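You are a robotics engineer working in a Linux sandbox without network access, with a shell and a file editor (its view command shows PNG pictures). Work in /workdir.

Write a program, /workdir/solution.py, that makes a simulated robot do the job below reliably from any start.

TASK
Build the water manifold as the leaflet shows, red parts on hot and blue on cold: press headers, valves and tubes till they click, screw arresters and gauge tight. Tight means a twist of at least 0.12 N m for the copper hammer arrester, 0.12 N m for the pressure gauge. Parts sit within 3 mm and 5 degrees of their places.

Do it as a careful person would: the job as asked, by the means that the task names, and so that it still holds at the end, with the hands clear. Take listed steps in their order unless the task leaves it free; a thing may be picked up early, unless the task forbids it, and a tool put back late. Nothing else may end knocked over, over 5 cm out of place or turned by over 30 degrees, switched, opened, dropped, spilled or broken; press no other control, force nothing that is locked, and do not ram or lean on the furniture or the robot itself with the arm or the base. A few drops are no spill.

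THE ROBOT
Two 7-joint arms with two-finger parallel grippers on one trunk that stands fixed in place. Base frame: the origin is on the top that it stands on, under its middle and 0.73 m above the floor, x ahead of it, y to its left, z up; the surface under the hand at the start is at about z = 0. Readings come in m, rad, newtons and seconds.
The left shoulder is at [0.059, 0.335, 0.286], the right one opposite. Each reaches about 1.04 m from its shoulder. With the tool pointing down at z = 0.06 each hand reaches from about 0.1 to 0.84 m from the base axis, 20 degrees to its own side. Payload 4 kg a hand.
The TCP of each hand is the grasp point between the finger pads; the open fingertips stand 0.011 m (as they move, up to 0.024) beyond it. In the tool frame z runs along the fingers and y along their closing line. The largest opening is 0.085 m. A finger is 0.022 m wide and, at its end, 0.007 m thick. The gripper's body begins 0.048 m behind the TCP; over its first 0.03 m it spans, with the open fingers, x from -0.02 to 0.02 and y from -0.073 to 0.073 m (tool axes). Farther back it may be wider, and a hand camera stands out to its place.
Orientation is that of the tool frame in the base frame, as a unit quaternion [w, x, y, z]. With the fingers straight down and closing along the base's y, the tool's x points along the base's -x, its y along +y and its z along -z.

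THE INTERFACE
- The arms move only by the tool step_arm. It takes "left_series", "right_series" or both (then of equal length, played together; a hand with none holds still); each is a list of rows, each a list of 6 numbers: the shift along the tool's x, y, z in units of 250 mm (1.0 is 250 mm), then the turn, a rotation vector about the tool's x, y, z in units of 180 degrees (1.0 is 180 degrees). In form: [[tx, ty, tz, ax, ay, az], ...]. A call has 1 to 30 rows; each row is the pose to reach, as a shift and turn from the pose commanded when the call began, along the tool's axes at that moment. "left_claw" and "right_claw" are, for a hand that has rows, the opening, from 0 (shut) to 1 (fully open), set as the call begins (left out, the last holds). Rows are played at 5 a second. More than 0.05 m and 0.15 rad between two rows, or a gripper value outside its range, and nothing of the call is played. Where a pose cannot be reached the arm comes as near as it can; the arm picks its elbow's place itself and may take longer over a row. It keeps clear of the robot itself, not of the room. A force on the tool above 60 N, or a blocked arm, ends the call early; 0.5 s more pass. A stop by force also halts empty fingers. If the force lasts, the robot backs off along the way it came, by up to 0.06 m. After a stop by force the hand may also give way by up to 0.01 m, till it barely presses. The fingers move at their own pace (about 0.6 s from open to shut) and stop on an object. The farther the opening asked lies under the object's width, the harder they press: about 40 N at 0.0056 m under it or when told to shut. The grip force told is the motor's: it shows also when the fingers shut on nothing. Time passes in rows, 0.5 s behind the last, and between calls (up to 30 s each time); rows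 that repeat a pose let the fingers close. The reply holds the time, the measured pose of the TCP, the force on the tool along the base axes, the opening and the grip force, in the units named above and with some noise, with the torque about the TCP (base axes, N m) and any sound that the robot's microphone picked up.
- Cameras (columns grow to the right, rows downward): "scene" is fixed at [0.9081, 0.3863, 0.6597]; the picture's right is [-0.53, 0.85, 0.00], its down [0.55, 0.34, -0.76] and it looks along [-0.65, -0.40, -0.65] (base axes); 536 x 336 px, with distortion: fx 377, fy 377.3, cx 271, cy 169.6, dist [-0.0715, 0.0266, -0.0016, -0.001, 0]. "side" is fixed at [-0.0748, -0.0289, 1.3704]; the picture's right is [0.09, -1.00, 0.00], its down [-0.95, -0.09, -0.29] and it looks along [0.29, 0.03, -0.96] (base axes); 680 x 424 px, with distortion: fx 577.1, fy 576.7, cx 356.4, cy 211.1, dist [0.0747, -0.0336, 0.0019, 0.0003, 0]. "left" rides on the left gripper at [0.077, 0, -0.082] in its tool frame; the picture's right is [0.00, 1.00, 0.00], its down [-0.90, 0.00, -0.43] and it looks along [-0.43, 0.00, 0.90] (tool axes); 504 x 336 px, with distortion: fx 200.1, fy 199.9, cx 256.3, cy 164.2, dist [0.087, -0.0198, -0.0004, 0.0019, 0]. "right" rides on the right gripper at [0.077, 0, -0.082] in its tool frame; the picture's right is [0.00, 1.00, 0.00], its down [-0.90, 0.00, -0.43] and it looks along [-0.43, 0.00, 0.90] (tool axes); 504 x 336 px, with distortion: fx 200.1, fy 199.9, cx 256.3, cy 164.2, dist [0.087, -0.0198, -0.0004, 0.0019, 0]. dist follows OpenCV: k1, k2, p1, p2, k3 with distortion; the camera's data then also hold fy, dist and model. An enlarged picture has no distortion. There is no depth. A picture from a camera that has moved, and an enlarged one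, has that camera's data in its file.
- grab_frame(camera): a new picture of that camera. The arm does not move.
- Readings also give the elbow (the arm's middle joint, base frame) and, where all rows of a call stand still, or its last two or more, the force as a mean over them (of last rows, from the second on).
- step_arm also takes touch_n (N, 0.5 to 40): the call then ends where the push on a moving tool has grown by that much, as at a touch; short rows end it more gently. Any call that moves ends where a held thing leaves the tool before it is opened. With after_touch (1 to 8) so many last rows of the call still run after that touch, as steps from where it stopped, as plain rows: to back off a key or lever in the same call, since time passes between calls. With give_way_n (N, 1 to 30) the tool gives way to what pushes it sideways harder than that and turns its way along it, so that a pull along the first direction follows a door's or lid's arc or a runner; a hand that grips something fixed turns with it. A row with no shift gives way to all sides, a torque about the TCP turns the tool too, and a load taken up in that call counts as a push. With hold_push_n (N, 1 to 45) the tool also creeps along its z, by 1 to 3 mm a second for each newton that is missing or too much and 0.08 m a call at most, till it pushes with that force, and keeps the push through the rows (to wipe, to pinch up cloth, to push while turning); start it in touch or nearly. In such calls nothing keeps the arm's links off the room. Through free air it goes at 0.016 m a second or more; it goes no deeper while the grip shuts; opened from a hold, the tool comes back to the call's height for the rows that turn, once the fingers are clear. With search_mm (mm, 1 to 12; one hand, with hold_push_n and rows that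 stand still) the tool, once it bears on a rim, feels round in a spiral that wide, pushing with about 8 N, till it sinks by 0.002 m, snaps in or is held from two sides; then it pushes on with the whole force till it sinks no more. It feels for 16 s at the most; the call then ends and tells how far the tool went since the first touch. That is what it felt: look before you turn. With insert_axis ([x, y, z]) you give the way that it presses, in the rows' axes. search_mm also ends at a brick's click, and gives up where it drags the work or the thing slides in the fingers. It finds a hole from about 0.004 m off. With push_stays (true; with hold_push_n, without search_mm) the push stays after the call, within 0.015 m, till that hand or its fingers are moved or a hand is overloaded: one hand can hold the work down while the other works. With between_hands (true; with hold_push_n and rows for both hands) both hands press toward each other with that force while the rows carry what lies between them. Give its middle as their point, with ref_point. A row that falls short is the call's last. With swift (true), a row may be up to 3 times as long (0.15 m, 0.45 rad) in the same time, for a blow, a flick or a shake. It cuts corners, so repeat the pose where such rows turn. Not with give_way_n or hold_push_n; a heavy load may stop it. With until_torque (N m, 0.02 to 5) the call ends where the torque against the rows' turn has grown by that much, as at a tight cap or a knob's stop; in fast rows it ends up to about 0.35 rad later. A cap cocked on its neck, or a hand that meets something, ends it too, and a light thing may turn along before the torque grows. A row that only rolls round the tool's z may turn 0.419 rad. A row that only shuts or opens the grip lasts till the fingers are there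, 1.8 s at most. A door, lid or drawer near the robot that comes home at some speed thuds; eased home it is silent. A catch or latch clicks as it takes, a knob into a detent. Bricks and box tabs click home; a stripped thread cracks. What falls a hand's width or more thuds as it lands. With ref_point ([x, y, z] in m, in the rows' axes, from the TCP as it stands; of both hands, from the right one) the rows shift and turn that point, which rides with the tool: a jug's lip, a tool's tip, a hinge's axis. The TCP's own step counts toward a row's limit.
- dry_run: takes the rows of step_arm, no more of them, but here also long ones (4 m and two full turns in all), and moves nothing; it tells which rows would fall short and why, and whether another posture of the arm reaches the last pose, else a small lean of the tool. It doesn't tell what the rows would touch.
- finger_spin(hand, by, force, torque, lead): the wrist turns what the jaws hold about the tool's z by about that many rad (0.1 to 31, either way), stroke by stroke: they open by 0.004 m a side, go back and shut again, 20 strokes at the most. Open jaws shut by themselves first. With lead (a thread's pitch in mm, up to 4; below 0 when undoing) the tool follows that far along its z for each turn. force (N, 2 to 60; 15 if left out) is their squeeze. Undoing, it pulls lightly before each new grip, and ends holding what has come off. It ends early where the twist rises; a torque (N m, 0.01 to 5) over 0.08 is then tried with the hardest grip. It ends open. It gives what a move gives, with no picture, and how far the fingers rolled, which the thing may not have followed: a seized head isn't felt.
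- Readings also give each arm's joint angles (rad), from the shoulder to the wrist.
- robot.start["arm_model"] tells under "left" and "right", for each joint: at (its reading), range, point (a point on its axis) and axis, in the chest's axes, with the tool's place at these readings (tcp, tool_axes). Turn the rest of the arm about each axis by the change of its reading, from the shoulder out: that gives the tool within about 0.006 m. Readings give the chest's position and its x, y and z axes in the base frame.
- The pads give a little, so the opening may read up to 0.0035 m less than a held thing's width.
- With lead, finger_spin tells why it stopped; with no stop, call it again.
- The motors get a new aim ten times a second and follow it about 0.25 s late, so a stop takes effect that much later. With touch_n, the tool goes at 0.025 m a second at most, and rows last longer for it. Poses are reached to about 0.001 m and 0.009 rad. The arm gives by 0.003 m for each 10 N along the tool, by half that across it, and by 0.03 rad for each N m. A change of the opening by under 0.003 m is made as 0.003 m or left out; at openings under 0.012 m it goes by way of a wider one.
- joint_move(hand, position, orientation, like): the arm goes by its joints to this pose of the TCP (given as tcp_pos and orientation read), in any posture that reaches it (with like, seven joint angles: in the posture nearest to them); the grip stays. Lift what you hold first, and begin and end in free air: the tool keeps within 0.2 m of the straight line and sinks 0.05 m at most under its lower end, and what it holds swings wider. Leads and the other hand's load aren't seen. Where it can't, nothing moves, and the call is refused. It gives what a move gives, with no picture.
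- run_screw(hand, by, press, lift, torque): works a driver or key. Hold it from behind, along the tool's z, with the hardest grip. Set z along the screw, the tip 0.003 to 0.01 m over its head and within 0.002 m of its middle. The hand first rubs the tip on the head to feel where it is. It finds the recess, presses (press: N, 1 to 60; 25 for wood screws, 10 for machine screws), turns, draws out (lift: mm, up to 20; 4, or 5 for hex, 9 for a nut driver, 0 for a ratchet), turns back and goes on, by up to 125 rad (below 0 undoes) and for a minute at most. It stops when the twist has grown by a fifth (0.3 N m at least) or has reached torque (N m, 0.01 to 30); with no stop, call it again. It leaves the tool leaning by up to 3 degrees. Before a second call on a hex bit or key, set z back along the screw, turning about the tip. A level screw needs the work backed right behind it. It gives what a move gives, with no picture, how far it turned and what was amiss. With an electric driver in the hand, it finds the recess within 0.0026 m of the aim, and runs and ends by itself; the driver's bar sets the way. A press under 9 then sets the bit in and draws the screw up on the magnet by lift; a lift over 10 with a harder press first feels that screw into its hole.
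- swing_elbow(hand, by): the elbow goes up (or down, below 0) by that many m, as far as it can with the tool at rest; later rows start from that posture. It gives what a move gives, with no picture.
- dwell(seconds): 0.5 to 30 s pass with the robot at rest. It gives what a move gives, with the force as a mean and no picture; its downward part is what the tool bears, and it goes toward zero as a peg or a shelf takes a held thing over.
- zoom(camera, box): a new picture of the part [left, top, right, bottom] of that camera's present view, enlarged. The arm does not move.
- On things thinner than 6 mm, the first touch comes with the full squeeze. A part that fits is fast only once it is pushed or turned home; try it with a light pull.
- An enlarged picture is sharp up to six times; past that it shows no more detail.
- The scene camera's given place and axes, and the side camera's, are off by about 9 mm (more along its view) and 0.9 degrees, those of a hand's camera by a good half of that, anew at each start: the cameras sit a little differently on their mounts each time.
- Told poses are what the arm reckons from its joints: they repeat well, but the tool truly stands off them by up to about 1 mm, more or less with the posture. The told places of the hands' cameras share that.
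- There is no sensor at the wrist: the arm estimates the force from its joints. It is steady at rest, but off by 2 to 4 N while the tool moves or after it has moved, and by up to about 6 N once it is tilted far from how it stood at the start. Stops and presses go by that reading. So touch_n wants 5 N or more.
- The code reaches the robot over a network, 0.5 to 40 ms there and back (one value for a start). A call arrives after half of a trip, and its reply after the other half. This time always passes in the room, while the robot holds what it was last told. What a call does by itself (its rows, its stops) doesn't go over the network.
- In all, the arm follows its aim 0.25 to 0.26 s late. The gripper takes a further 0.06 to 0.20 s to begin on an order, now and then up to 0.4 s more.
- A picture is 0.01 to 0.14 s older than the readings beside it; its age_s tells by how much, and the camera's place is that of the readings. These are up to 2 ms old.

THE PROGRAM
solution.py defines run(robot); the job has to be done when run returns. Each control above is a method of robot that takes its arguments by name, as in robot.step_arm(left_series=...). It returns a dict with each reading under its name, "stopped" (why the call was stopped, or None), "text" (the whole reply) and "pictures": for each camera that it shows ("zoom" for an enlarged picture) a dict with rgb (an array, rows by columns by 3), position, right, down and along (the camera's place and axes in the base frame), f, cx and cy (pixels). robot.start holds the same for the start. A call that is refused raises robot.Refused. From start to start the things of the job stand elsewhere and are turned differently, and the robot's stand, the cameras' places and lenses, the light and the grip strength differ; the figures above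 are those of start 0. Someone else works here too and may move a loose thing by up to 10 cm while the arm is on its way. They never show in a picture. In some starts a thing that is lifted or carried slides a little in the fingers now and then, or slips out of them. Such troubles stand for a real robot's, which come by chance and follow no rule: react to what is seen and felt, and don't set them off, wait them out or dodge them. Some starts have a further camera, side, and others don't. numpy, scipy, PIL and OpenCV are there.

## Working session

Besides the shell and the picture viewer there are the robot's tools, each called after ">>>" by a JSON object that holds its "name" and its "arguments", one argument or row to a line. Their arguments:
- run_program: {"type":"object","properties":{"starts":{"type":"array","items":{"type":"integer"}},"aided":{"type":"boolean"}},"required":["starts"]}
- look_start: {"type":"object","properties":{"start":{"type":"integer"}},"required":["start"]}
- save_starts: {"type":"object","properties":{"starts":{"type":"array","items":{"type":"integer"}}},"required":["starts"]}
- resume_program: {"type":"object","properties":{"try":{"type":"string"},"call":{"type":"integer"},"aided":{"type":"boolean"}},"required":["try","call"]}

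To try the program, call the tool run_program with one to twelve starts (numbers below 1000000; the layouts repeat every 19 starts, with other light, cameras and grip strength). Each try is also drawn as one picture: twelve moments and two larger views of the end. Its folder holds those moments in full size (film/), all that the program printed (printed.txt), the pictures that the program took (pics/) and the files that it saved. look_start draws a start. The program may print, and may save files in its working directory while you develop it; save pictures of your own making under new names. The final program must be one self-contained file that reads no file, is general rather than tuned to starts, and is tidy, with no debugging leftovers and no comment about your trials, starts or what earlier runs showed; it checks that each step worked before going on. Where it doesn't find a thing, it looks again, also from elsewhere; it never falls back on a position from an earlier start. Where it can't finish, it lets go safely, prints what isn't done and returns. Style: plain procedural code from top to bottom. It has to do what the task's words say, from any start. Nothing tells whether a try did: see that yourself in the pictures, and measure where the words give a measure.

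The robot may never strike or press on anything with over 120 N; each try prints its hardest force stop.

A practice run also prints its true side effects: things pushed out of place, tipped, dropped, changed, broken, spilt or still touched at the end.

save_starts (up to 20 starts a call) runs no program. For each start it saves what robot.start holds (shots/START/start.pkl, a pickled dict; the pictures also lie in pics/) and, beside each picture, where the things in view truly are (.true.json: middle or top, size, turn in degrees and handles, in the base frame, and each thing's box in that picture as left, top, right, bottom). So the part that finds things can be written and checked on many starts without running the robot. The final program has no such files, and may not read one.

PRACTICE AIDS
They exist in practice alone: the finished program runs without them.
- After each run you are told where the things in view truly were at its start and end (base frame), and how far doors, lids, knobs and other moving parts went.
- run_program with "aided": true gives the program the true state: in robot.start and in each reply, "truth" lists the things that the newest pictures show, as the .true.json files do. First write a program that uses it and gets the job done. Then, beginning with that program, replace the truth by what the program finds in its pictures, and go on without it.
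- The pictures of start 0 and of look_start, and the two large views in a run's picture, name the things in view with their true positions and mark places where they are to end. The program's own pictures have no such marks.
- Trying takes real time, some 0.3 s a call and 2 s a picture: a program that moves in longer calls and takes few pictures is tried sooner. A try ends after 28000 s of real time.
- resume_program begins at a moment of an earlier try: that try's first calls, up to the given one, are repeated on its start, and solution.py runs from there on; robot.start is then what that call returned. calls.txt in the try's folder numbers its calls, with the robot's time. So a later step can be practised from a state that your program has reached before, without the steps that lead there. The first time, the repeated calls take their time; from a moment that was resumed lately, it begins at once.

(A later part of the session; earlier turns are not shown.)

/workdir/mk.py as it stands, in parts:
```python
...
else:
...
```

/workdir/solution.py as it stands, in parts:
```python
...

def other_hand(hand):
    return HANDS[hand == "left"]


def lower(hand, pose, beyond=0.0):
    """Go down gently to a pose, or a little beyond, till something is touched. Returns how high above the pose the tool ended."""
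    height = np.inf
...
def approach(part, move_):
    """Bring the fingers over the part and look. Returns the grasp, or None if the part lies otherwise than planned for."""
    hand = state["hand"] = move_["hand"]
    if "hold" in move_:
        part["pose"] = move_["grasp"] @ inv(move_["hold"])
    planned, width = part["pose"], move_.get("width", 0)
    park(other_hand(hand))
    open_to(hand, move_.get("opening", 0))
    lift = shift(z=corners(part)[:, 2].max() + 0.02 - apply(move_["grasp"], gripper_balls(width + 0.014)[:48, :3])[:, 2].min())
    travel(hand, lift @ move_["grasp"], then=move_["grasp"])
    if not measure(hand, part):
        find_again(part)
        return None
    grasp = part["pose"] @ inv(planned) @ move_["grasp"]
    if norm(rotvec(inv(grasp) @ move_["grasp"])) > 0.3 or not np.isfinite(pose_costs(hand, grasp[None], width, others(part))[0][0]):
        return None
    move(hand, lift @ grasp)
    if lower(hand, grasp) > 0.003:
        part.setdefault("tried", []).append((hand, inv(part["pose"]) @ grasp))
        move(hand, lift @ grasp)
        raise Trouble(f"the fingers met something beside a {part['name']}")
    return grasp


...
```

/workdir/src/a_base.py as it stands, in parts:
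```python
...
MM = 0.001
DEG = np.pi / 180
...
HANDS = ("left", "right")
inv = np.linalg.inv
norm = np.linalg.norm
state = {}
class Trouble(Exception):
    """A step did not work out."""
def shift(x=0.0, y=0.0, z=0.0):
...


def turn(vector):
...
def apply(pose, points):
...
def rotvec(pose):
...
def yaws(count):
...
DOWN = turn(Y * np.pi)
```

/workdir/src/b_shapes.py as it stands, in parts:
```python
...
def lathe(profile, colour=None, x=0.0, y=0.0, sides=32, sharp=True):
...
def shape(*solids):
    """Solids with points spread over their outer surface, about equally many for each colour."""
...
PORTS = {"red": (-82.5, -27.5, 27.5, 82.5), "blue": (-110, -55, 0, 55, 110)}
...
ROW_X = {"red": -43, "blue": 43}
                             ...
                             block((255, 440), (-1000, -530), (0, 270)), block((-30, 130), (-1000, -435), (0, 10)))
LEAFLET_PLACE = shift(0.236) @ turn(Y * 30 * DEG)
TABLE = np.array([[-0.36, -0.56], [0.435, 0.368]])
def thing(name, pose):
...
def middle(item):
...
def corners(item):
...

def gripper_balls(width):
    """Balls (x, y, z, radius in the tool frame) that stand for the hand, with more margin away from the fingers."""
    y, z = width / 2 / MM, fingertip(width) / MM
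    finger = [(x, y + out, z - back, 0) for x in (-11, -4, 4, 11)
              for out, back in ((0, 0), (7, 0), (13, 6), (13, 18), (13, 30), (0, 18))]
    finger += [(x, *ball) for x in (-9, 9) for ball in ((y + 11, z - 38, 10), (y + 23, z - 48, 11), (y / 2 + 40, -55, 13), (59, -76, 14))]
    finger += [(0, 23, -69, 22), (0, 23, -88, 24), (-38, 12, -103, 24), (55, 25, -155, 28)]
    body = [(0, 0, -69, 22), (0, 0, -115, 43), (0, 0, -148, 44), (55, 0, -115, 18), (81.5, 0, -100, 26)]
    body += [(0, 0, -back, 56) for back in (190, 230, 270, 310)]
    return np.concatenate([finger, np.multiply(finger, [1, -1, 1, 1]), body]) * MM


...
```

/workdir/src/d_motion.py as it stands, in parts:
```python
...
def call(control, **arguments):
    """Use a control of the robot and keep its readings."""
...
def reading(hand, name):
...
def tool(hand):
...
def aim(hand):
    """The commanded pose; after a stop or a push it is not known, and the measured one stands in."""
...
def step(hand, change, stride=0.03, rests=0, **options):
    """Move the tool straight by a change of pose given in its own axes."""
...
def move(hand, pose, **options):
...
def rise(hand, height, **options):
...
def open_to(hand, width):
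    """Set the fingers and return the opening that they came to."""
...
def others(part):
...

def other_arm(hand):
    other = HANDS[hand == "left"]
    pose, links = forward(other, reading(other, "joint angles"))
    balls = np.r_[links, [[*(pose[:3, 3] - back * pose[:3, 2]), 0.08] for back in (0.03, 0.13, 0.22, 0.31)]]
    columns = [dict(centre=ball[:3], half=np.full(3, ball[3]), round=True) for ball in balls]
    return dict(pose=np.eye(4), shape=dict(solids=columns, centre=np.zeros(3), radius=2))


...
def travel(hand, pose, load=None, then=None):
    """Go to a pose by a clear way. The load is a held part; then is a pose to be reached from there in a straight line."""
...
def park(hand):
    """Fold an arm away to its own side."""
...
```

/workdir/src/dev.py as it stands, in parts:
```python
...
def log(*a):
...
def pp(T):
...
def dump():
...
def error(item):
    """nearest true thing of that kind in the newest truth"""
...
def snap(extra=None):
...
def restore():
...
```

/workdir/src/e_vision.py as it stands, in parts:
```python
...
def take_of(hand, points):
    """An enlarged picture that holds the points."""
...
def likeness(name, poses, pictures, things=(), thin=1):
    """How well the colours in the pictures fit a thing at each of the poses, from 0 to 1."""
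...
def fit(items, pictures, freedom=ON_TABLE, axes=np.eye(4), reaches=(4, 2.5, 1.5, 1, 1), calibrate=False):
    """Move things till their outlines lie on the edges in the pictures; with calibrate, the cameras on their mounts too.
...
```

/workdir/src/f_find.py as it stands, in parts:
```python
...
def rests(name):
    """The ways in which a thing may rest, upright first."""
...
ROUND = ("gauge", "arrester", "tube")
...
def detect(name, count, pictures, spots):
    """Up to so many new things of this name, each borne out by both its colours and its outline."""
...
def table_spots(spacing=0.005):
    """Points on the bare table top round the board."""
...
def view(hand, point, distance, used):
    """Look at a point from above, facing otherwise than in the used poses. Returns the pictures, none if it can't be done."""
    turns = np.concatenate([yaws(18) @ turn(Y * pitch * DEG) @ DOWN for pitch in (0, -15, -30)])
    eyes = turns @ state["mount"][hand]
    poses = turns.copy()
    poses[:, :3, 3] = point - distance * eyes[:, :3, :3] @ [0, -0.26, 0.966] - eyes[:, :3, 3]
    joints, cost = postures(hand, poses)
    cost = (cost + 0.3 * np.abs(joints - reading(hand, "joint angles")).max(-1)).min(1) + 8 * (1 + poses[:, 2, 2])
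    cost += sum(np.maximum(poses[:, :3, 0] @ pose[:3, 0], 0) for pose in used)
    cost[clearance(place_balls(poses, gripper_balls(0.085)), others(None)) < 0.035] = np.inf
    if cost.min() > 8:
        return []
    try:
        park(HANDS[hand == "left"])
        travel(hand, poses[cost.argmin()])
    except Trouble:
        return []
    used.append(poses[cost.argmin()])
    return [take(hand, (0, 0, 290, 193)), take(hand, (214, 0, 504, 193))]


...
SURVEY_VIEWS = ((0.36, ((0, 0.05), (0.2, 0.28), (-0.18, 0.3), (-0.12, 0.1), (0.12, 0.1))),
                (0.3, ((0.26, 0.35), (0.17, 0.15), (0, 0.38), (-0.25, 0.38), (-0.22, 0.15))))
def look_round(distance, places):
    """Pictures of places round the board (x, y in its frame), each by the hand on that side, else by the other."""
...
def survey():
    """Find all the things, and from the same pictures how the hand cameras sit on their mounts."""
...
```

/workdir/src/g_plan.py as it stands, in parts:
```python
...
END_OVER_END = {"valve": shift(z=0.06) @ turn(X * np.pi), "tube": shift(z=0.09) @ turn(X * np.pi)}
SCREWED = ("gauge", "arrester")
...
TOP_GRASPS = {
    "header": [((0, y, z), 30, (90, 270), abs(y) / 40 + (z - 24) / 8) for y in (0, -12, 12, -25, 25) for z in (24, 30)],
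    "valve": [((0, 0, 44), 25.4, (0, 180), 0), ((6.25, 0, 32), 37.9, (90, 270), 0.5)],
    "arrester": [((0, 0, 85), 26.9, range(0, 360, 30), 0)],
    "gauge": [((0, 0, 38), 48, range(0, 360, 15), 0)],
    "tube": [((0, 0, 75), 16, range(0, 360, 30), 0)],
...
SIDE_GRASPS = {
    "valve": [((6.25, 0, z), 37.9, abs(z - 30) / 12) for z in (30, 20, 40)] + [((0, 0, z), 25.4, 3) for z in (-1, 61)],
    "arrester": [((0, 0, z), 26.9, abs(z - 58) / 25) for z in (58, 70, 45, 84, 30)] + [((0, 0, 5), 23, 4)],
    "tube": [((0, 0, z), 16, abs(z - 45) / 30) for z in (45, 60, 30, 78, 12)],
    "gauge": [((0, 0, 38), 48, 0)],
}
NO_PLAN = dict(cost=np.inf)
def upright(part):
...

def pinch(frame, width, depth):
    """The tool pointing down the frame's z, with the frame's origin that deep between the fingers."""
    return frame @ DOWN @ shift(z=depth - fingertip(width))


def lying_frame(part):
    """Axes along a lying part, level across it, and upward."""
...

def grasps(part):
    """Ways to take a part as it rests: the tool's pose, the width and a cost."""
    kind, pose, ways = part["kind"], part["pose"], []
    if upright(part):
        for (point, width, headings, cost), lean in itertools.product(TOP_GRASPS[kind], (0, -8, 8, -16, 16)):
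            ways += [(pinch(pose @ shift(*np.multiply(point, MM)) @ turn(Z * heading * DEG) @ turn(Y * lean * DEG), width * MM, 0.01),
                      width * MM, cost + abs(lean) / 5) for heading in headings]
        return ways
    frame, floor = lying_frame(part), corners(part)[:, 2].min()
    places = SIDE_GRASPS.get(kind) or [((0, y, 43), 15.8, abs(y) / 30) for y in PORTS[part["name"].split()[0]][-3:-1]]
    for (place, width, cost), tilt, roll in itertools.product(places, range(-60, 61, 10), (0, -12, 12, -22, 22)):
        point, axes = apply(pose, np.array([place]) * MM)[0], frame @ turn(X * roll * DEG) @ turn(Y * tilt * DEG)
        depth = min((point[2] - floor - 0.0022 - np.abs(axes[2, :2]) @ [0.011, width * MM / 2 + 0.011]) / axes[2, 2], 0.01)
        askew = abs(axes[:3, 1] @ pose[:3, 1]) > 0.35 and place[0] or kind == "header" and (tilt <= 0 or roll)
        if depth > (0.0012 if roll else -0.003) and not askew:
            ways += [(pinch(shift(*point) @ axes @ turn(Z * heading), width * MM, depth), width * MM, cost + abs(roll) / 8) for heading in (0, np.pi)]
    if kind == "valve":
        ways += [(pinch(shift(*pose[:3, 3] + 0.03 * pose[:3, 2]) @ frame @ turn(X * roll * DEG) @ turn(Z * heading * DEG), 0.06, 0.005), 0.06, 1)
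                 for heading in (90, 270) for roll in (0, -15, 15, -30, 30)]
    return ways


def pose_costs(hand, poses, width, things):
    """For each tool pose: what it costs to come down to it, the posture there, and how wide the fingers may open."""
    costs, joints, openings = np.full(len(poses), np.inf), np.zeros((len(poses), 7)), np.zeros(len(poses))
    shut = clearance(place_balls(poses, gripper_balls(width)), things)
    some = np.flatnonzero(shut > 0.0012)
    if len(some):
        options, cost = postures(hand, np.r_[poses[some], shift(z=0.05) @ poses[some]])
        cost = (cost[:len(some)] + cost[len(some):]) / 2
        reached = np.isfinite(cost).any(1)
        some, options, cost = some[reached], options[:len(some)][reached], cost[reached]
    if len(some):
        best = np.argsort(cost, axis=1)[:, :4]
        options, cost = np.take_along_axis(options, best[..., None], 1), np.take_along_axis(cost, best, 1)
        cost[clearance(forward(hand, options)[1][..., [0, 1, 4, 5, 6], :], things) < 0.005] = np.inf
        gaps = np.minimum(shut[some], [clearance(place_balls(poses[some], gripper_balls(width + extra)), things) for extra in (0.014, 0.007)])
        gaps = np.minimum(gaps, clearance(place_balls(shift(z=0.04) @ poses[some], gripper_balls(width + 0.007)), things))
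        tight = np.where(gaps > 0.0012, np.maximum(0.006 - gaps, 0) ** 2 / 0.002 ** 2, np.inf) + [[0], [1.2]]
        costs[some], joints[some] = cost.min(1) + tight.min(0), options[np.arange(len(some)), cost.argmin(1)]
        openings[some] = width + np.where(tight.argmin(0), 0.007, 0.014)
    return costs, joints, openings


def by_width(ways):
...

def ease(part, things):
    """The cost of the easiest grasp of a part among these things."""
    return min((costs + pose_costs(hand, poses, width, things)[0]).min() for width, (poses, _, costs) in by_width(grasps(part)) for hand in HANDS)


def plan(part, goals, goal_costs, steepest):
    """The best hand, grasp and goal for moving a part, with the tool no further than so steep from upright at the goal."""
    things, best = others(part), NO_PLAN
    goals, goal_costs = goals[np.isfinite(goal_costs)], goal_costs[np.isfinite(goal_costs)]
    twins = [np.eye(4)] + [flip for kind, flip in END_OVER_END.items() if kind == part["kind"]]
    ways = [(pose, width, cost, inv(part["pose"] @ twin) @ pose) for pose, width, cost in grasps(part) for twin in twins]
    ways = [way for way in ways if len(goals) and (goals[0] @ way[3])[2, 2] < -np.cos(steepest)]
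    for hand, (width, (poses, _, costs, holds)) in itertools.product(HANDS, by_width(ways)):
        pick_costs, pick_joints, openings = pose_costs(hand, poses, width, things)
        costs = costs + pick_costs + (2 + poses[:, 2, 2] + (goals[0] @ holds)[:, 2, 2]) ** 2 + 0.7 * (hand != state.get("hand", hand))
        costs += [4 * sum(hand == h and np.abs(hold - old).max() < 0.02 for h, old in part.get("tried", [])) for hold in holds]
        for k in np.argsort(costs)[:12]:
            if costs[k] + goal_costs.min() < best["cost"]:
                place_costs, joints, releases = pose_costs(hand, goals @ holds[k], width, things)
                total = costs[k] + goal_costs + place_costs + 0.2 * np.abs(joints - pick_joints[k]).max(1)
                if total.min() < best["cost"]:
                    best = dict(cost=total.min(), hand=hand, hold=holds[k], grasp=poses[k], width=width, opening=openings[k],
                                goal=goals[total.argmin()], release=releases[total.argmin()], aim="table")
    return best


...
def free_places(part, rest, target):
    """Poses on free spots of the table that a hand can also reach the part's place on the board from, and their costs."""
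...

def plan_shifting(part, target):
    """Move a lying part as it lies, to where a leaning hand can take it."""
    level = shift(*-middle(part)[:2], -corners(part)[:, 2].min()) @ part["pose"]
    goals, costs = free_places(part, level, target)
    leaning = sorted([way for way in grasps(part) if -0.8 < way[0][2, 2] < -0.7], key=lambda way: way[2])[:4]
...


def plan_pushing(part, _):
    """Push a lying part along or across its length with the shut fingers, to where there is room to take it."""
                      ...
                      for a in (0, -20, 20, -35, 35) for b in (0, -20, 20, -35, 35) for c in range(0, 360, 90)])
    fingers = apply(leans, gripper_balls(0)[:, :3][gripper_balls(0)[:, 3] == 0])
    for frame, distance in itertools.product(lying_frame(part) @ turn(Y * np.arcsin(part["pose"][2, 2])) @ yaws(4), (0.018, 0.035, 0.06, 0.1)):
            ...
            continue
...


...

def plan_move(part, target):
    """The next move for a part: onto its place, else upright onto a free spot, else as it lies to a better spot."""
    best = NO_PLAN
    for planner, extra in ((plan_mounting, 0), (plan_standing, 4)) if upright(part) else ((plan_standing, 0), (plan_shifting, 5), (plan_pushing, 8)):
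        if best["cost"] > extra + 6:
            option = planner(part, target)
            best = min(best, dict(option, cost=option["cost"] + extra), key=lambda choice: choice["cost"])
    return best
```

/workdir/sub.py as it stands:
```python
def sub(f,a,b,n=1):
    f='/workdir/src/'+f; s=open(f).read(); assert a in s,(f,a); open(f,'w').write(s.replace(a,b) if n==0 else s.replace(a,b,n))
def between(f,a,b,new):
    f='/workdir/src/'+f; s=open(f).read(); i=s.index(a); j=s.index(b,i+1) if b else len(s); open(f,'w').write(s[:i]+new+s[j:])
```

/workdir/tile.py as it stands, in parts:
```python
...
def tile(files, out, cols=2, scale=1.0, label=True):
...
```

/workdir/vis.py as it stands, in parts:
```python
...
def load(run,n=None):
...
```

>>> {"name": "resume_program", "arguments": {
  "try": "015_start0",
  "call": 255,
  "aided": true
}}

```text
start 0: the program ran to its end; ended at 777 s after 24 calls; force stops 0; side effects: mf cold valve1 is still touched; picture: runs/016_start0/film.png
truly, at the start (base frame, m): hot water header middle [0.403, 0.028, 0.026], turned -85.0 degrees; cold water header middle [0.464, -0.006, 0.026], turned -91.0 degrees; copper hammer arrester middle [0.442, 0.195, 0.014], turned 163.0 degrees; copper hammer arrester middle [0.459, -0.339, 0.014], turned 33.0 degrees; pressure gauge middle [0.466, -0.203, 0.024], turned -47.0 degrees; blue handled valve middle [0.147, -0.116, 0.011], turned 0.0 degrees; blue handled valve middle [0.302, -0.165, 0.012], turned 56.0 degrees; blue handled valve middle [0.324, -0.369, 0.011], turned -10.0 degrees; red handled valve middle [0.127, 0.04, 0.011], turned 13.0 degrees; red handled valve middle [0.341, 0.262, 0.011], turned 71.0 degrees; red handled valve middle [0.497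, 0.296, 0.011], turned -77.0 degrees; red tube middle [0.24, 0.342, 0.051], turned -90.0 degrees; red tube middle [0.3, 0.342, 0.051], turned -90.0 degrees; red tube middle [0.36, 0.342, 0.051], turned -90.0 degrees; blue tube middle [0.24, -0.288, 0.051], turned -90.0 degrees; blue tube middle [0.3, -0.288, 0.051], turned -90.0 degrees
truly, at the end (base frame, m): hot water header middle [0.242, 0.027, 0.044], turned -90.0 degrees; cold water header middle [0.328, 0.027, 0.044], turned -90.0 degrees; copper hammer arrester middle [0.328, -0.028, 0.102], turned -103.0 degrees; copper hammer arrester middle [0.242, -0.056, 0.102], turned 120.0 degrees; pressure gauge middle [0.328, -0.083, 0.076], turned -75.0 degrees; blue handled valve middle [0.322, 0.081, 0.087], turned 91.0 degrees; blue handled valve middle [0.322, 0.027, 0.082], turned -91.0 degrees; blue handled valve middle [0.324, -0.369, 0.011], turned -10.0 degrees; red handled valve middle [0.127, 0.04, 0.011], turned 13.0 degrees; red handled valve middle [0.341, 0.262, 0.011], turned 71.0 degrees; red handled valve middle [0.497, 0.296, 0.011], turned -77.0 degrees; red tube middle [0.24, 0.342, 0.051], turned -90.0 degrees; red tube middle [0.3, 0.342, 0.051], turned -90.0 degrees; red tube middle [0.36, 0.342, 0.051], turned -90.0 degrees; blue tube middle [0.24, -0.288, 0.051], turned -90.0 degrees; blue tube middle [0.3, -0.288, 0.051], turned -90.0 degrees
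```

```bash
cd /workdir; cat runs/016_start0/log.txt | cut -c1-150; python - <<'E'
import pickle,cv2
from tile import tile
B=pickle.load(open('runs/016_start0/pics.pkl','rb'))
tile([l['rgb'][::-1,::-1,::-1] if 0 else l['rgb'][:,:,::-1] for l in B[:6]],'tmp/o.png',3,1.0)
E
```

```text
 225  762.9 right
 228  766.4 measure blue valve 0.412 (0.9 0.0 -0.0 | 1.2 -0.0 -0.0) E[-1.5 0.2 -0.0 y91 t180 z[52, 112]]
 232  772.1 (326.9 82.1 110.7 | -179.2 0.1 179.9) [-0.4  0.5  1.3]
 233  773.4 (326.9 82.0 111.6 | -179.2 0.1 179.9) [-0.7  0.9  1.9]
 234  774.7 (326.7 82.0 112.7 | -179.2 0.1 179.9) [-0.5  1.2  2.6]
 235  776.1 (326.9 82.2 113.4 | -179.2 0.1 179.9) [0.7 2.2 3.6]
 236  777.4 (326.7 82.1 114.9 | -179.2 0.1 179.9) [0.4 1.9 2.4]
```

View /workdir/tmp/o.png

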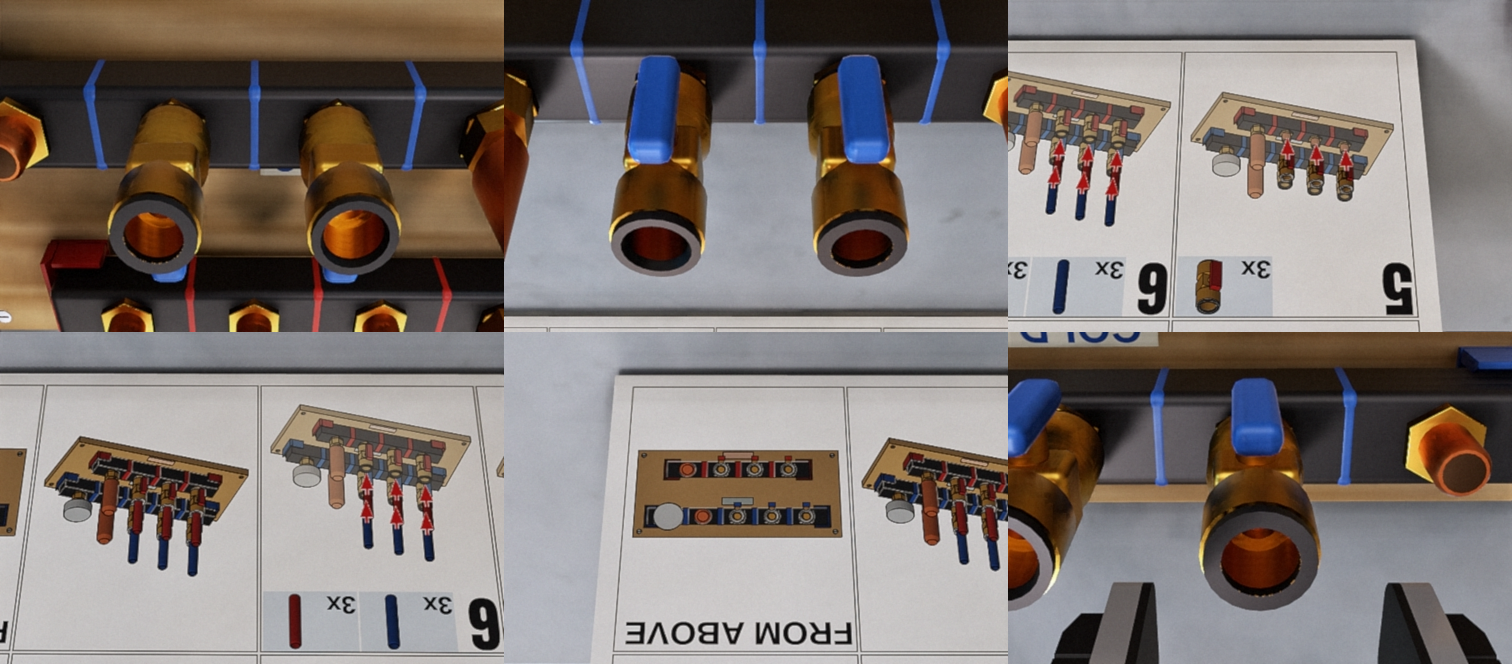

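```bash
cd /workdir
python - <<'E'
from sub import *
between('g_plan.py','def grasps(part)','def pose_costs','''def top_grasps(part, pose):
    return [(pinch(pose @ shift(*np.multiply(point, MM)) @ turn(Z * heading * DEG) @ turn(Y * lean * DEG), width * MM, 0.01),
             width * MM, cost + abs(lean) / 5)
            for point, width, headings, cost in TOP_GRASPS[part["kind"]] for heading in headings for lean in (0, -8, 8, -16, 16)]


def grasps(part):
    """Ways to take a part as it rests: the tool's pose, the width and a cost."""
    kind, pose, ways = part["kind"], part["pose"], []
    if upright(part):
        return top_grasps(part, pose)
    if upside_down(part):
        point, width, _ = SIDE_GRASPS[kind][0]
        ways = [(pinch(pose @ shift(*np.multiply(point, MM)) @ DOWN @ turn(Z * heading * DEG) @ turn(Y * lean * DEG), width * MM, 0.006),
                 width * MM, 0) for heading in range(90, 450, 180 if kind == "valve" else 30) for lean in (-55, -40, 40, 55)]
        return ways + (top_grasps(part, pose @ END_OVER_END[kind]) if kind in END_OVER_END else [])
    frame, floor = lying_frame(part), corners(part)[:, 2].min()
    places = SIDE_GRASPS.get(kind) or [((0, y, 43), 15.8, abs(y) / 30) for y in PORTS[part["name"].split()[0]][-3:-1]]
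    for (place, width, cost), tilt, roll in itertools.product(places, range(-60, 61, 10), (0, -12, 12, -22, 22)):
        point, axes = apply(pose, np.array([place]) * MM)[0], frame @ turn(X * roll * DEG) @ turn(Y * tilt * DEG)
        depth = min((point[2] - floor - 0.0022 - np.abs(axes[2, :2]) @ [0.011, width * MM / 2 + 0.011]) / axes[2, 2], 0.01)
        askew = abs(axes[:3, 1] @ pose[:3, 1]) > 0.35 and place[0] or kind == "header" and (tilt <= 0 or roll)
        if depth > (0.0012 if roll else -0.003) and not askew:
            ways += [(pinch(shift(*point) @ axes @ turn(Z * heading), width * MM, depth), width * MM, cost + abs(roll) / 8) for heading in (0, np.pi)]
    if kind == "valve":
        ways += [(pinch(shift(*pose[:3, 3] + 0.03 * pose[:3, 2]) @ frame @ turn(X * roll * DEG) @ turn(Z * heading * DEG), 0.06, 0.005), 0.06, 1)
                 for heading in (90, 270) for roll in (0, -15, 15, -30, 30)]
    return ways


''')
sub('g_plan.py','''def pinch(''','''def upside_down(part):
    return part["pose"][2, 2] < -0.98


def pinch(''')
sub('g_plan.py','''    twins = [np.eye(4)] + [flip for kind, flip in END_OVER_END.items() if kind == part["kind"]]
    ways = [(pose, width, cost, inv(part["pose"] @ twin) @ pose) for pose, width, cost in grasps(part) for twin in twins]
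''','''    ways = [(pose, width, cost, inv(part["pose"]) @ pose) for pose, width, cost in grasps(part)]
''')
between('g_plan.py','def plan_shifting','def plan_pushing','''def as_it_rests(part):
    return shift(*-middle(part)[:2], -corners(part)[:, 2].min()) @ part["pose"]


def plan_lying(part, target, rest):
    """Lay a part where a hand that leans toward its top can take it to stand it up."""
    goals, costs = free_places(part, rest, target)
    holds = [(cost, inv(rest) @ pose, width) for pose, width, cost in grasps(dict(part, pose=rest))]
    holds = sorted([way for way in holds if -0.8 < way[1][2, 2] < -0.45], key=lambda way: way[0])[:6]
    later = [pose_costs(hand, goals @ hold, width, others(part))[0] for hand in HANDS for _, hold, width in holds]
    return plan(part, goals, costs + np.min(later, axis=0), 60 * DEG) if later else NO_PLAN


def plan_shifting(part, target):
    return plan_lying(part, target, as_it_rests(part))


def plan_laying(part, target):
    rest = rests(part["name"])[1]
    options = [rest] + [rest @ flip for kind, flip in END_OVER_END.items() if kind == part["kind"]]
    return min([plan_lying(part, target, rest) for rest in options], key=lambda option: option["cost"])


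def plan_fetching(part, target):
    return plan(part, *free_places(part, as_it_rests(part), target), 20 * DEG)


''')
between('g_plan.py','def plan_move',None,'''def plan_move(part, target):
    """The next move for a part: onto its place, else upright onto a free spot, else to where it can be stood up."""
    if upright(part):
        planners = (plan_mounting, 0), (plan_standing, 7)
    elif upside_down(part):
        planners = (plan_laying, 0), (plan_fetching, 7)
    else:
        planners = (plan_standing, 0), (plan_shifting, 5), (plan_pushing, 8)
    best = NO_PLAN
    for planner, extra in planners:
        if best["cost"] > extra + 4:
            option = planner(part, target)
            best = min(best, dict(option, cost=option["cost"] + extra), key=lambda choice: choice["cost"])
    return best
''')
between('g_plan.py','def ease(','def plan(','''def ease(part, things):
    """The cost of the easiest grasp of a part among these things."""
    return min((costs + pose_costs(hand, poses, width, things)[0]).min() for width, (poses, _, costs) in by_width(grasps(part)) for hand in HANDS)


''')
E
cat > src/h_job.py <<'E'


# ---------------------------------------------------------------- handling the parts

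# Heights (m) of a part's foot over its place: where it meets the rim of what takes it, and where it bears before going home.
RIM = {"header": 0.0163, "gauge": 0.01, "arrester": 0.01, "valve": 0.017, "tube": 0.017}
BEARS = {"header": 0.0015, "gauge": 0.006, "arrester": 0.006, "valve": 0.0012, "tube": 0.0012}


def lower(hand, pose, beyond=0.0):
    """Go down gently to a pose, or a little beyond, till something is touched. Returns how high above the pose the tool ended."""
    height = np.inf
    while True:
        stopped = move(hand, shift(z=-beyond) @ pose, touch_n=8)["stopped"]
        before, height = height, tool(hand)[2, 3] - pose[2, 3]
        if not stopped or height < 0.002 or height > before - 0.0015:
            return height


def headroom(pose, width, part):
    """How far a hand at this pose has to rise to have its fingers well above the part."""
    return corners(part)[:, 2].max() + 0.02 - apply(pose, gripper_balls(width)[:FINGER_POINTS, :3])[:, 2].min()


def lift_clear(hand, part):
    for _ in range(2):
        height = headroom(tool(hand), float(reading(hand, "gripper_width")), part)
        if height > 0.004:
            rise(hand, height, stride=0.012)


def measure(hand, part):
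    """Correct a resting part's pose from a close picture. Returns whether it was there."""
    picture, before = take_of(hand, corners(part)), part["pose"]
    share = fit([part], [picture], reaches=(6, 4, 2.5, 1.5, 1))[0]
    score = likeness(part["name"], part["pose"][None], [picture], others(part))[0]
    log("measure", part["name"], share, score, pp(inv(before) @ part["pose"]), error(part))  #dev
    if share < 0.45 or score < 0.3:
        part["pose"] = before
    return part["pose"] is not before


def find_again(part):
    """Look for a part that isn't where it was: round its last place first, then all over the table."""
    part["lost"] = True
    point, pictures, spots = middle(part) * [1, 1, 0], [], table_spots()
    for hand in sorted(HANDS, key=lambda hand: hand != state.get("hand")):
        used = []
        while len(pictures) < 4 and (more := view(hand, point, 0.3, used)):
            pictures += more
    found = pictures and detect(part["name"], 1, pictures, spots[norm(spots - point, axis=1) < 0.2])
    for distance, places in SURVEY_VIEWS:
        if not found:
            pictures += look_round(distance, places)
            found = detect(part["name"], 1, pictures, spots)
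    if not found:
        raise Trouble(f"a {part['name']} was not found again")
    part.update(pose=found[0]["pose"], lost=False)


def approach(hand, part, move_):
    """Bring the fingers over the part, look, and lower them. Returns the grasp, or None if the move has to be planned anew."""
    planned, width = part["pose"], move_.get("width", 0)
    park(other_hand(hand))
    open_to(hand, move_.get("opening", 0))
    lift = shift(z=headroom(move_["grasp"], width + 0.014, part))
    travel(hand, lift @ move_["grasp"], then=move_["grasp"])
    if not measure(hand, part):
        part["lost"] = True
        return None
    if part["kind"] in ROUND and abs(planned[2, 2]) > 0.98:
        part["pose"] = shift(*(part["pose"] - planned)[:3, 3]) @ planned
    grasp = part["pose"] @ inv(planned) @ move_["grasp"]
    if norm(rotvec(inv(grasp) @ move_["grasp"])) > 0.3 or not np.isfinite(pose_costs(hand, grasp[None], width, others(part))[0][0]):
        return None
    move(hand, lift @ grasp)
    if lower(hand, grasp) > 0.003:
        raise Trouble(f"the fingers met something beside a {part['name']}")
    return grasp


def grip(hand, part, grasp, move_):
    """Shut the fingers on the part and lift it."""
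    width = open_to(hand, 0)
    log("grip", part["name"], width * 1000, error(part))  #dev
    if abs(width - move_["width"]) > 0.004:
        open_to(hand, max(width + 0.007, move_["opening"]))
        raise Trouble(f"the grip on a {part['name']} failed")
    off = (inv(grasp) @ tool(hand))[:3, 3]
    part.update(hold=move_["hold"] @ shift(off[0], 0, off[2]), width=width)
    rise(hand, 0.035, stride=0.012)
    check_grip(hand, part)


def holds(hand, part):
    return "hold" in part and reading(hand, "gripper_width") > part["width"] - 0.006


def check_grip(hand, part):
    part["pose"] = tool(hand) @ inv(part["hold"])
    if not holds(hand, part):
        raise Trouble(f"a {part['name']} slipped out of the fingers")


def check_hold(hand, part, picture):
    """See whether the part still sits in the fingers as it was taken, has slid down in them or has turned."""
    expected, views = tool(hand) @ inv(part["hold"]), []
    for slide, sideways, tilt, doubt in ((0.01, 0.01, 0.01, 0), (6, 0.01, 0.01, 0.1), (5, 3, 6, 0.25)):
        part["pose"] = expected
        share = fit([part], [picture], np.r_[np.array([sideways, sideways, slide]) * MM, np.full(3, tilt * DEG)], reaches=(7, 4, 2.5, 1.5, 1))[0]
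        views.append((share - doubt, part["pose"]))
    part["pose"] = max(views, key=lambda view_: view_[0])[1]
    part["hold"] = inv(part["pose"]) @ tool(hand)
    log("hold", np.round([v[0] for v in views], 2), pp(inv(expected) @ part["pose"]), error(part))  #dev


def let_go(hand, part, opening):
    """Open the fingers and lift them clear of the part."""
    part["pose"] = tool(hand) @ inv(part.pop("hold"))
    open_to(hand, opening)
    lift_clear(hand, part)


def set_down(hand, part, goal, opening):
    travel(hand, shift(z=0.03) @ goal @ part["hold"], part, then=goal @ part["hold"])
    check_grip(hand, part)
    check_hold(hand, part, take_of(hand, corners(part)))
    move(hand, shift(z=0.02) @ goal @ part["hold"])
    height = lower(hand, goal @ part["hold"], beyond=0.008)
    log("set down", part["name"], height * 1000, error(dict(part, pose=goal)))  #dev
    check_grip(hand, part)
    if height > 0.008:
        state["things"].append(thing("unknown", shift(*goal[:2, 3])))
        rise(hand, 0.03)
        raise Trouble(f"the spot for a {part['name']} was not free")
    let_go(hand, part, opening)
    part["pose"] = goal


def put_away(hand, part):
    """Set a held part down on a free spot in whatever way its hold allows."""
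    poses = rests(part["name"]) + [flip for kind, flip in END_OVER_END.items() if kind == part["kind"]]
    rest = min(poses, key=lambda pose: (pose @ part["hold"])[2, 2] - 0.3 * pose[2, 2])
    goals, costs = free_places(part, rest, part["pose"])
    place_costs, _, openings = pose_costs(hand, goals @ part["hold"], part["width"], others(part))
    if not np.isfinite(costs + place_costs).any():
        raise Trouble(f"there is no free spot for a {part['name']}")
    best = (costs + place_costs).argmin()
    set_down(hand, part, goals[best], openings[best])


def push_aside(hand, part, grasp, move_):
    move(hand, shift(*move_["way"]) @ grasp, stride=0.005, touch_n=15)
    move(hand, shift(*-0.004 * move_["way"] / norm(move_["way"])) @ aim(hand))
    lift_clear(hand, part)
    part["pose"] = move_["goal"]
    part["lost"] = not measure(hand, part)


def height_over(hand, part, goal):
    return (tool(hand) @ inv(part["hold"]))[2, 3] - goal[2, 3]


def press(hand, force, **options):
    """Push straight down with that force, then ease off."""
    step(hand, np.eye(4), rests=6, hold_push_n=force, insert_axis=(-tool(hand)[2, :3]).tolist(), **options)
    log("pressed", force, state["readings"].get("heard"), pp(tool(hand)), reading(hand, "contact_force"))  #dev
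    rise(hand, max(reading(hand, "contact_force")[2] - 4, 0) / 2500)


def insert(hand, part, goal, seat):
    """Bring the held part over its seat, line it up by sight and lower it in. Returns its goal as seen from there."""
    kind = part["kind"]
    for _ in range(3):
        travel(hand, shift(z=RIM[kind] + 0.022) @ goal @ part["hold"], part, then=goal @ part["hold"])
        check_grip(hand, part)
        picture = take_of(hand, np.r_[corners(part), goal[:3, 3] + 0.04 * np.r_[np.eye(3), -np.eye(3)]])
        check_hold(hand, part, picture)
        known = seat["pose"]
        share = fit([seat], [picture], np.array([1.5, 1.5, 0.02, 0.3, 0.3, 2]) * MM, reaches=(3, 2, 1.2, 1))[0]
        log("seat", seat["name"], share, pp(inv(known) @ seat["pose"]), error(seat))  #dev
        if share < 0.3:
            seat["pose"] = known
        goal = seat["pose"] @ inv(known) @ goal
        move(hand, shift(z=RIM[kind] + 0.007) @ goal @ part["hold"])
        lower(hand, shift(z=BEARS[kind]) @ goal @ part["hold"], beyond=0.008)
        log("touch", part["name"], pp(inv(goal) @ tool(hand) @ inv(part["hold"])))  #dev
        if height_over(hand, part, goal) > BEARS[kind] + 0.0025:
            press(hand, 12, search_mm=4)
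            log("searched", pp(inv(goal) @ tool(hand) @ inv(part["hold"])))  #dev
        check_grip(hand, part)
        if height_over(hand, part, goal) < BEARS[kind] + 0.0025:
            return goal
        rise(hand, 0.025, stride=0.01)
    raise Trouble(f"a {part['name']} would not go onto its seat")


def screw_tight(hand, part):
    """Turn the part till the twist is well over what is asked. Returns whether it came to that."""
    for _ in range(4):
        state["aim"].pop(hand, None)
        reply = call("finger_spin", hand=hand, by=25, force=15, torque=0.2, lead=2)
        log("spin", reply["stopped"], reply.get("fingers rolled"), pp(tool(hand)))  #dev
        if reply["stopped"]:
            break
    return "torque asked" in str(reply["stopped"])


def press_with_fingertips(hand, part):
    """Press a part home from above with the shut fingers."""
    top = part["shape"]["corners"][:, 2].max() - 0.021 * (part["name"] == "red header")
    poses = np.array([pinch(part["pose"] @ shift(z=top) @ heading @ turn(Y * lean * DEG), 0, 0) for heading in yaws(12) for lean in (0, 8, 16)])
    costs = pose_costs(hand, poses, 0, others(part))[0] + 30 * (1 + poses[:, 2, 2]) - poses[:, :3, 0] @ tool(hand)[:3, 0]
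    pose, clicks = poses[costs.argmin()], state["clicks"]
    open_to(hand, 0)
    travel(hand, shift(z=0.02) @ pose, then=pose)
    height = lower(hand, pose, beyond=0.005)
    log("fingertips", height * 1000)  #dev
    for force in (38, 45):
        if state["clicks"] == clicks and abs(height) < 0.005:
            press(hand, force)
    lift_clear(hand, part)


def fasten(hand, part, move_, seat):
    """Put the held part on its seat and press or screw it home."""
    clicks = state["clicks"]
    goal = insert(hand, part, move_["goal"], seat)
    if part["kind"] in SCREWED:
        part["loose"] = not screw_tight(hand, part)
    elif state["clicks"] == clicks:
        press(hand, 30)
    let_go(hand, part, move_["release"])
    part["pose"] = goal
    if part["kind"] not in SCREWED:
        if state["clicks"] == clicks:
            press_with_fingertips(hand, part)
        part["loose"] = state["clicks"] == clicks
    if part["loose"] and part["kind"] in END_OVER_END:
        part["pose"] = goal @ END_OVER_END[part["kind"]]
    log("fastened", part["name"], not part["loose"], error(part))  #dev


def carry_out(part, move_, seat):
    """Make one planned move with a part. If it goes wrong, leave the hand empty and clear."""
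    log("move", part["name"], move_["aim"], move_["hand"], move_["cost"], pp(move_["grasp"]), "->", pp(move_["goal"]))  #dev
    hand = state["hand"] = move_["hand"]
    hold = inv(part["pose"]) @ move_["grasp"]
    try:
        grasp = approach(hand, part, move_)
        if grasp is None:
            return
        if move_["aim"] == "push":
            return push_aside(hand, part, grasp, move_)
        grip(hand, part, grasp, move_)
        if move_["aim"] == "table":
            set_down(hand, part, move_["goal"], move_["release"])
        else:
            fasten(hand, part, move_, seat)
    except Trouble as trouble:
        print("Trying again:", trouble)
        log("TROUBLE", trouble)  #dev
        part.setdefault("tried", []).append((hand, hold))
        if holds(hand, part):
            put_away(hand, part)
        elif "hold" in part:
            part.update(pose=tool(hand) @ inv(part.pop("hold")), lost=True)
        else:
            lift_clear(hand, part)


def mount(name, seat, place):
    """Mount one part of this name at a place given in its seat's frame. Returns the part."""
    for _ in range(16):
        snap()  #dev
        for part in state["things"]:
            if part.get("lost"):
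                find_again(part)
        target = seat["pose"] @ place
        parts = [item for item in state["things"] if item.get("loose") and item["name"] == name]
        for part in sorted(parts, key=lambda item: norm(middle(item) - target[:3, 3]) - abs(item["pose"][2, 2])):
            move_ = plan_move(part, target)
            if np.isfinite(move_["cost"]):
                break
        else:
            raise Trouble(f"no {name} can be taken")
        carry_out(part, move_, seat)
        if not part["loose"]:
            return part
    raise Trouble(f"a {name} could not be mounted")


def make_room(steps):
    """Fetch out the parts that the growing manifold would shut in."""
    planned = {"board": state["board"]}
    for label, name, seat, place in steps:
        planned[label] = thing(name, planned[seat]["pose"] @ place)
    fixed = [item for item in state["things"] if not item.get("loose") or item["kind"] == "tube"]
    for part in [item for item in state["things"] if item.get("loose") and item["kind"] in ("valve", "arrester")] * 3:
        ahead = list(itertools.takewhile(lambda item: item["kind"] != "tube", planned.values()))
        target = [item for item in ahead if item["name"] == part["name"]][-1]
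        if not upright(part) and ease(part, fixed + ahead[:ahead.index(target)]) > 8:
            move_ = plan_move(part, target["pose"])
            if np.isfinite(move_["cost"]):
                carry_out(part, move_, None)
            if part.get("lost"):
                find_again(part)


# ---------------------------------------------------------------- the job

def leaflet_steps():
    """In order: what each step is called, its part, what that sits on, and its place there (valve handles to the front)."""
    def on_port(label, name, colour, index):
        return label, name, f"{colour} header", shift(0, PORTS[colour][index] * MM, 0.034) @ turn(Z * np.pi)

    rows = [(colour, k) for colour in ("blue", "red") for k in (1, 2, 3)]
    return ([(f"{colour} header", f"{colour} header", "board", shift(ROW_X[colour] * MM, 0, 0.018)) for colour in ("blue", "red")]
            + [on_port("gauge", "gauge", "blue", 0), on_port("cold arrester", "arrester", "blue", 1), on_port("hot arrester", "arrester", "red", 0)]
            + [on_port(f"{colour} valve {k}", f"{colour} valve", colour, k - 4) for colour, k in rows]
            + [(f"{colour} tube {k}", f"{colour} tube", f"{colour} valve {k}", shift(z=0.043)) for colour, k in rows])


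def build():
    done = state["done"]
    if not done:
        survey()
        make_room(leaflet_steps())
    done["board"] = state["board"]
    for label, name, seat, place in leaflet_steps():
        if label not in done:
            done[label] = mount(name, done[seat], place)
    for hand in HANDS:
        park(hand)


def run(robot):
    state.update(robot=robot, readings=dict(robot.start), aim={}, clicks=0, done={}, things=[thing("stand", np.eye(4))], mount={})
    restore()  #dev
    for hand in HANDS:
        if hand in state["mount"]: continue  #dev
        lens = robot.start["pictures"][hand]
        eye = shift(*lens["position"])
        eye[:3, :3] = Rotation.from_matrix(np.c_[lens["right"], lens["down"], lens["along"]]).as_matrix()
        state["mount"][hand] = inv(tool(hand)) @ eye
    try:
        build()
    except Trouble as trouble:
        print("Not done:", trouble)
    finally:  #dev
        dump()  #dev
E
python - <<'E'
from sub import *
sub('h_job.py','ahead[:ahead.index(target)]','ahead[:[item is target for item in ahead].index(True)]')
sub('b_shapes.py','def gripper_balls(width):','FINGER_POINTS = 48\n\n\ndef gripper_balls(width):')
sub('b_shapes.py','''    finger += [(x, *ball) for x in (-9, 9) for ball''','''    links = [(x, *ball) for x in (-9, 9) for ball''')
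sub('b_shapes.py','''    finger += [(0, 23, -69, 22)''','''    links += [(0, 23, -69, 22)''')
sub('b_shapes.py','''np.concatenate([finger, np.multiply(finger, [1, -1, 1, 1]), body]) * MM''','''np.concatenate([np.multiply(half, [1, side, 1, 1]) for half in (finger, links) for side in (1, -1)] + [body]) * MM''')
sub('b_shapes.py','''LEAFLET_PLACE =''','''SHAPES["unknown"] = shape(lathe([(0, 30), (30, 30)]))
LEAFLET_PLACE =''')
sub('g_plan.py','gripper_balls(0)[:, :3][gripper_balls(0)[:, 3] == 0]','gripper_balls(0)[:FINGER_POINTS, :3]')
sub('d_motion.py','''def other_arm(hand):
    other = HANDS[hand == "left"]''','''def other_hand(hand):
    return HANDS[hand == "left"]


def other_arm(hand):
    other = other_hand(hand)''')
sub('f_find.py','park(HANDS[hand == "left"])','park(other_hand(hand))')
E
python mk.py 015_start0 213;  python - <<'E'
import pickle
print([pickle.loads(s)['call'] for s in pickle.load(open('/workdir/runs/015_start0/snaps.pkl','rb'))])
E
```

```text
resume at call 213
1505 lines
[213, 229]
```

```bash
cd /workdir; python mk.py
```

```text
1504 lines
```

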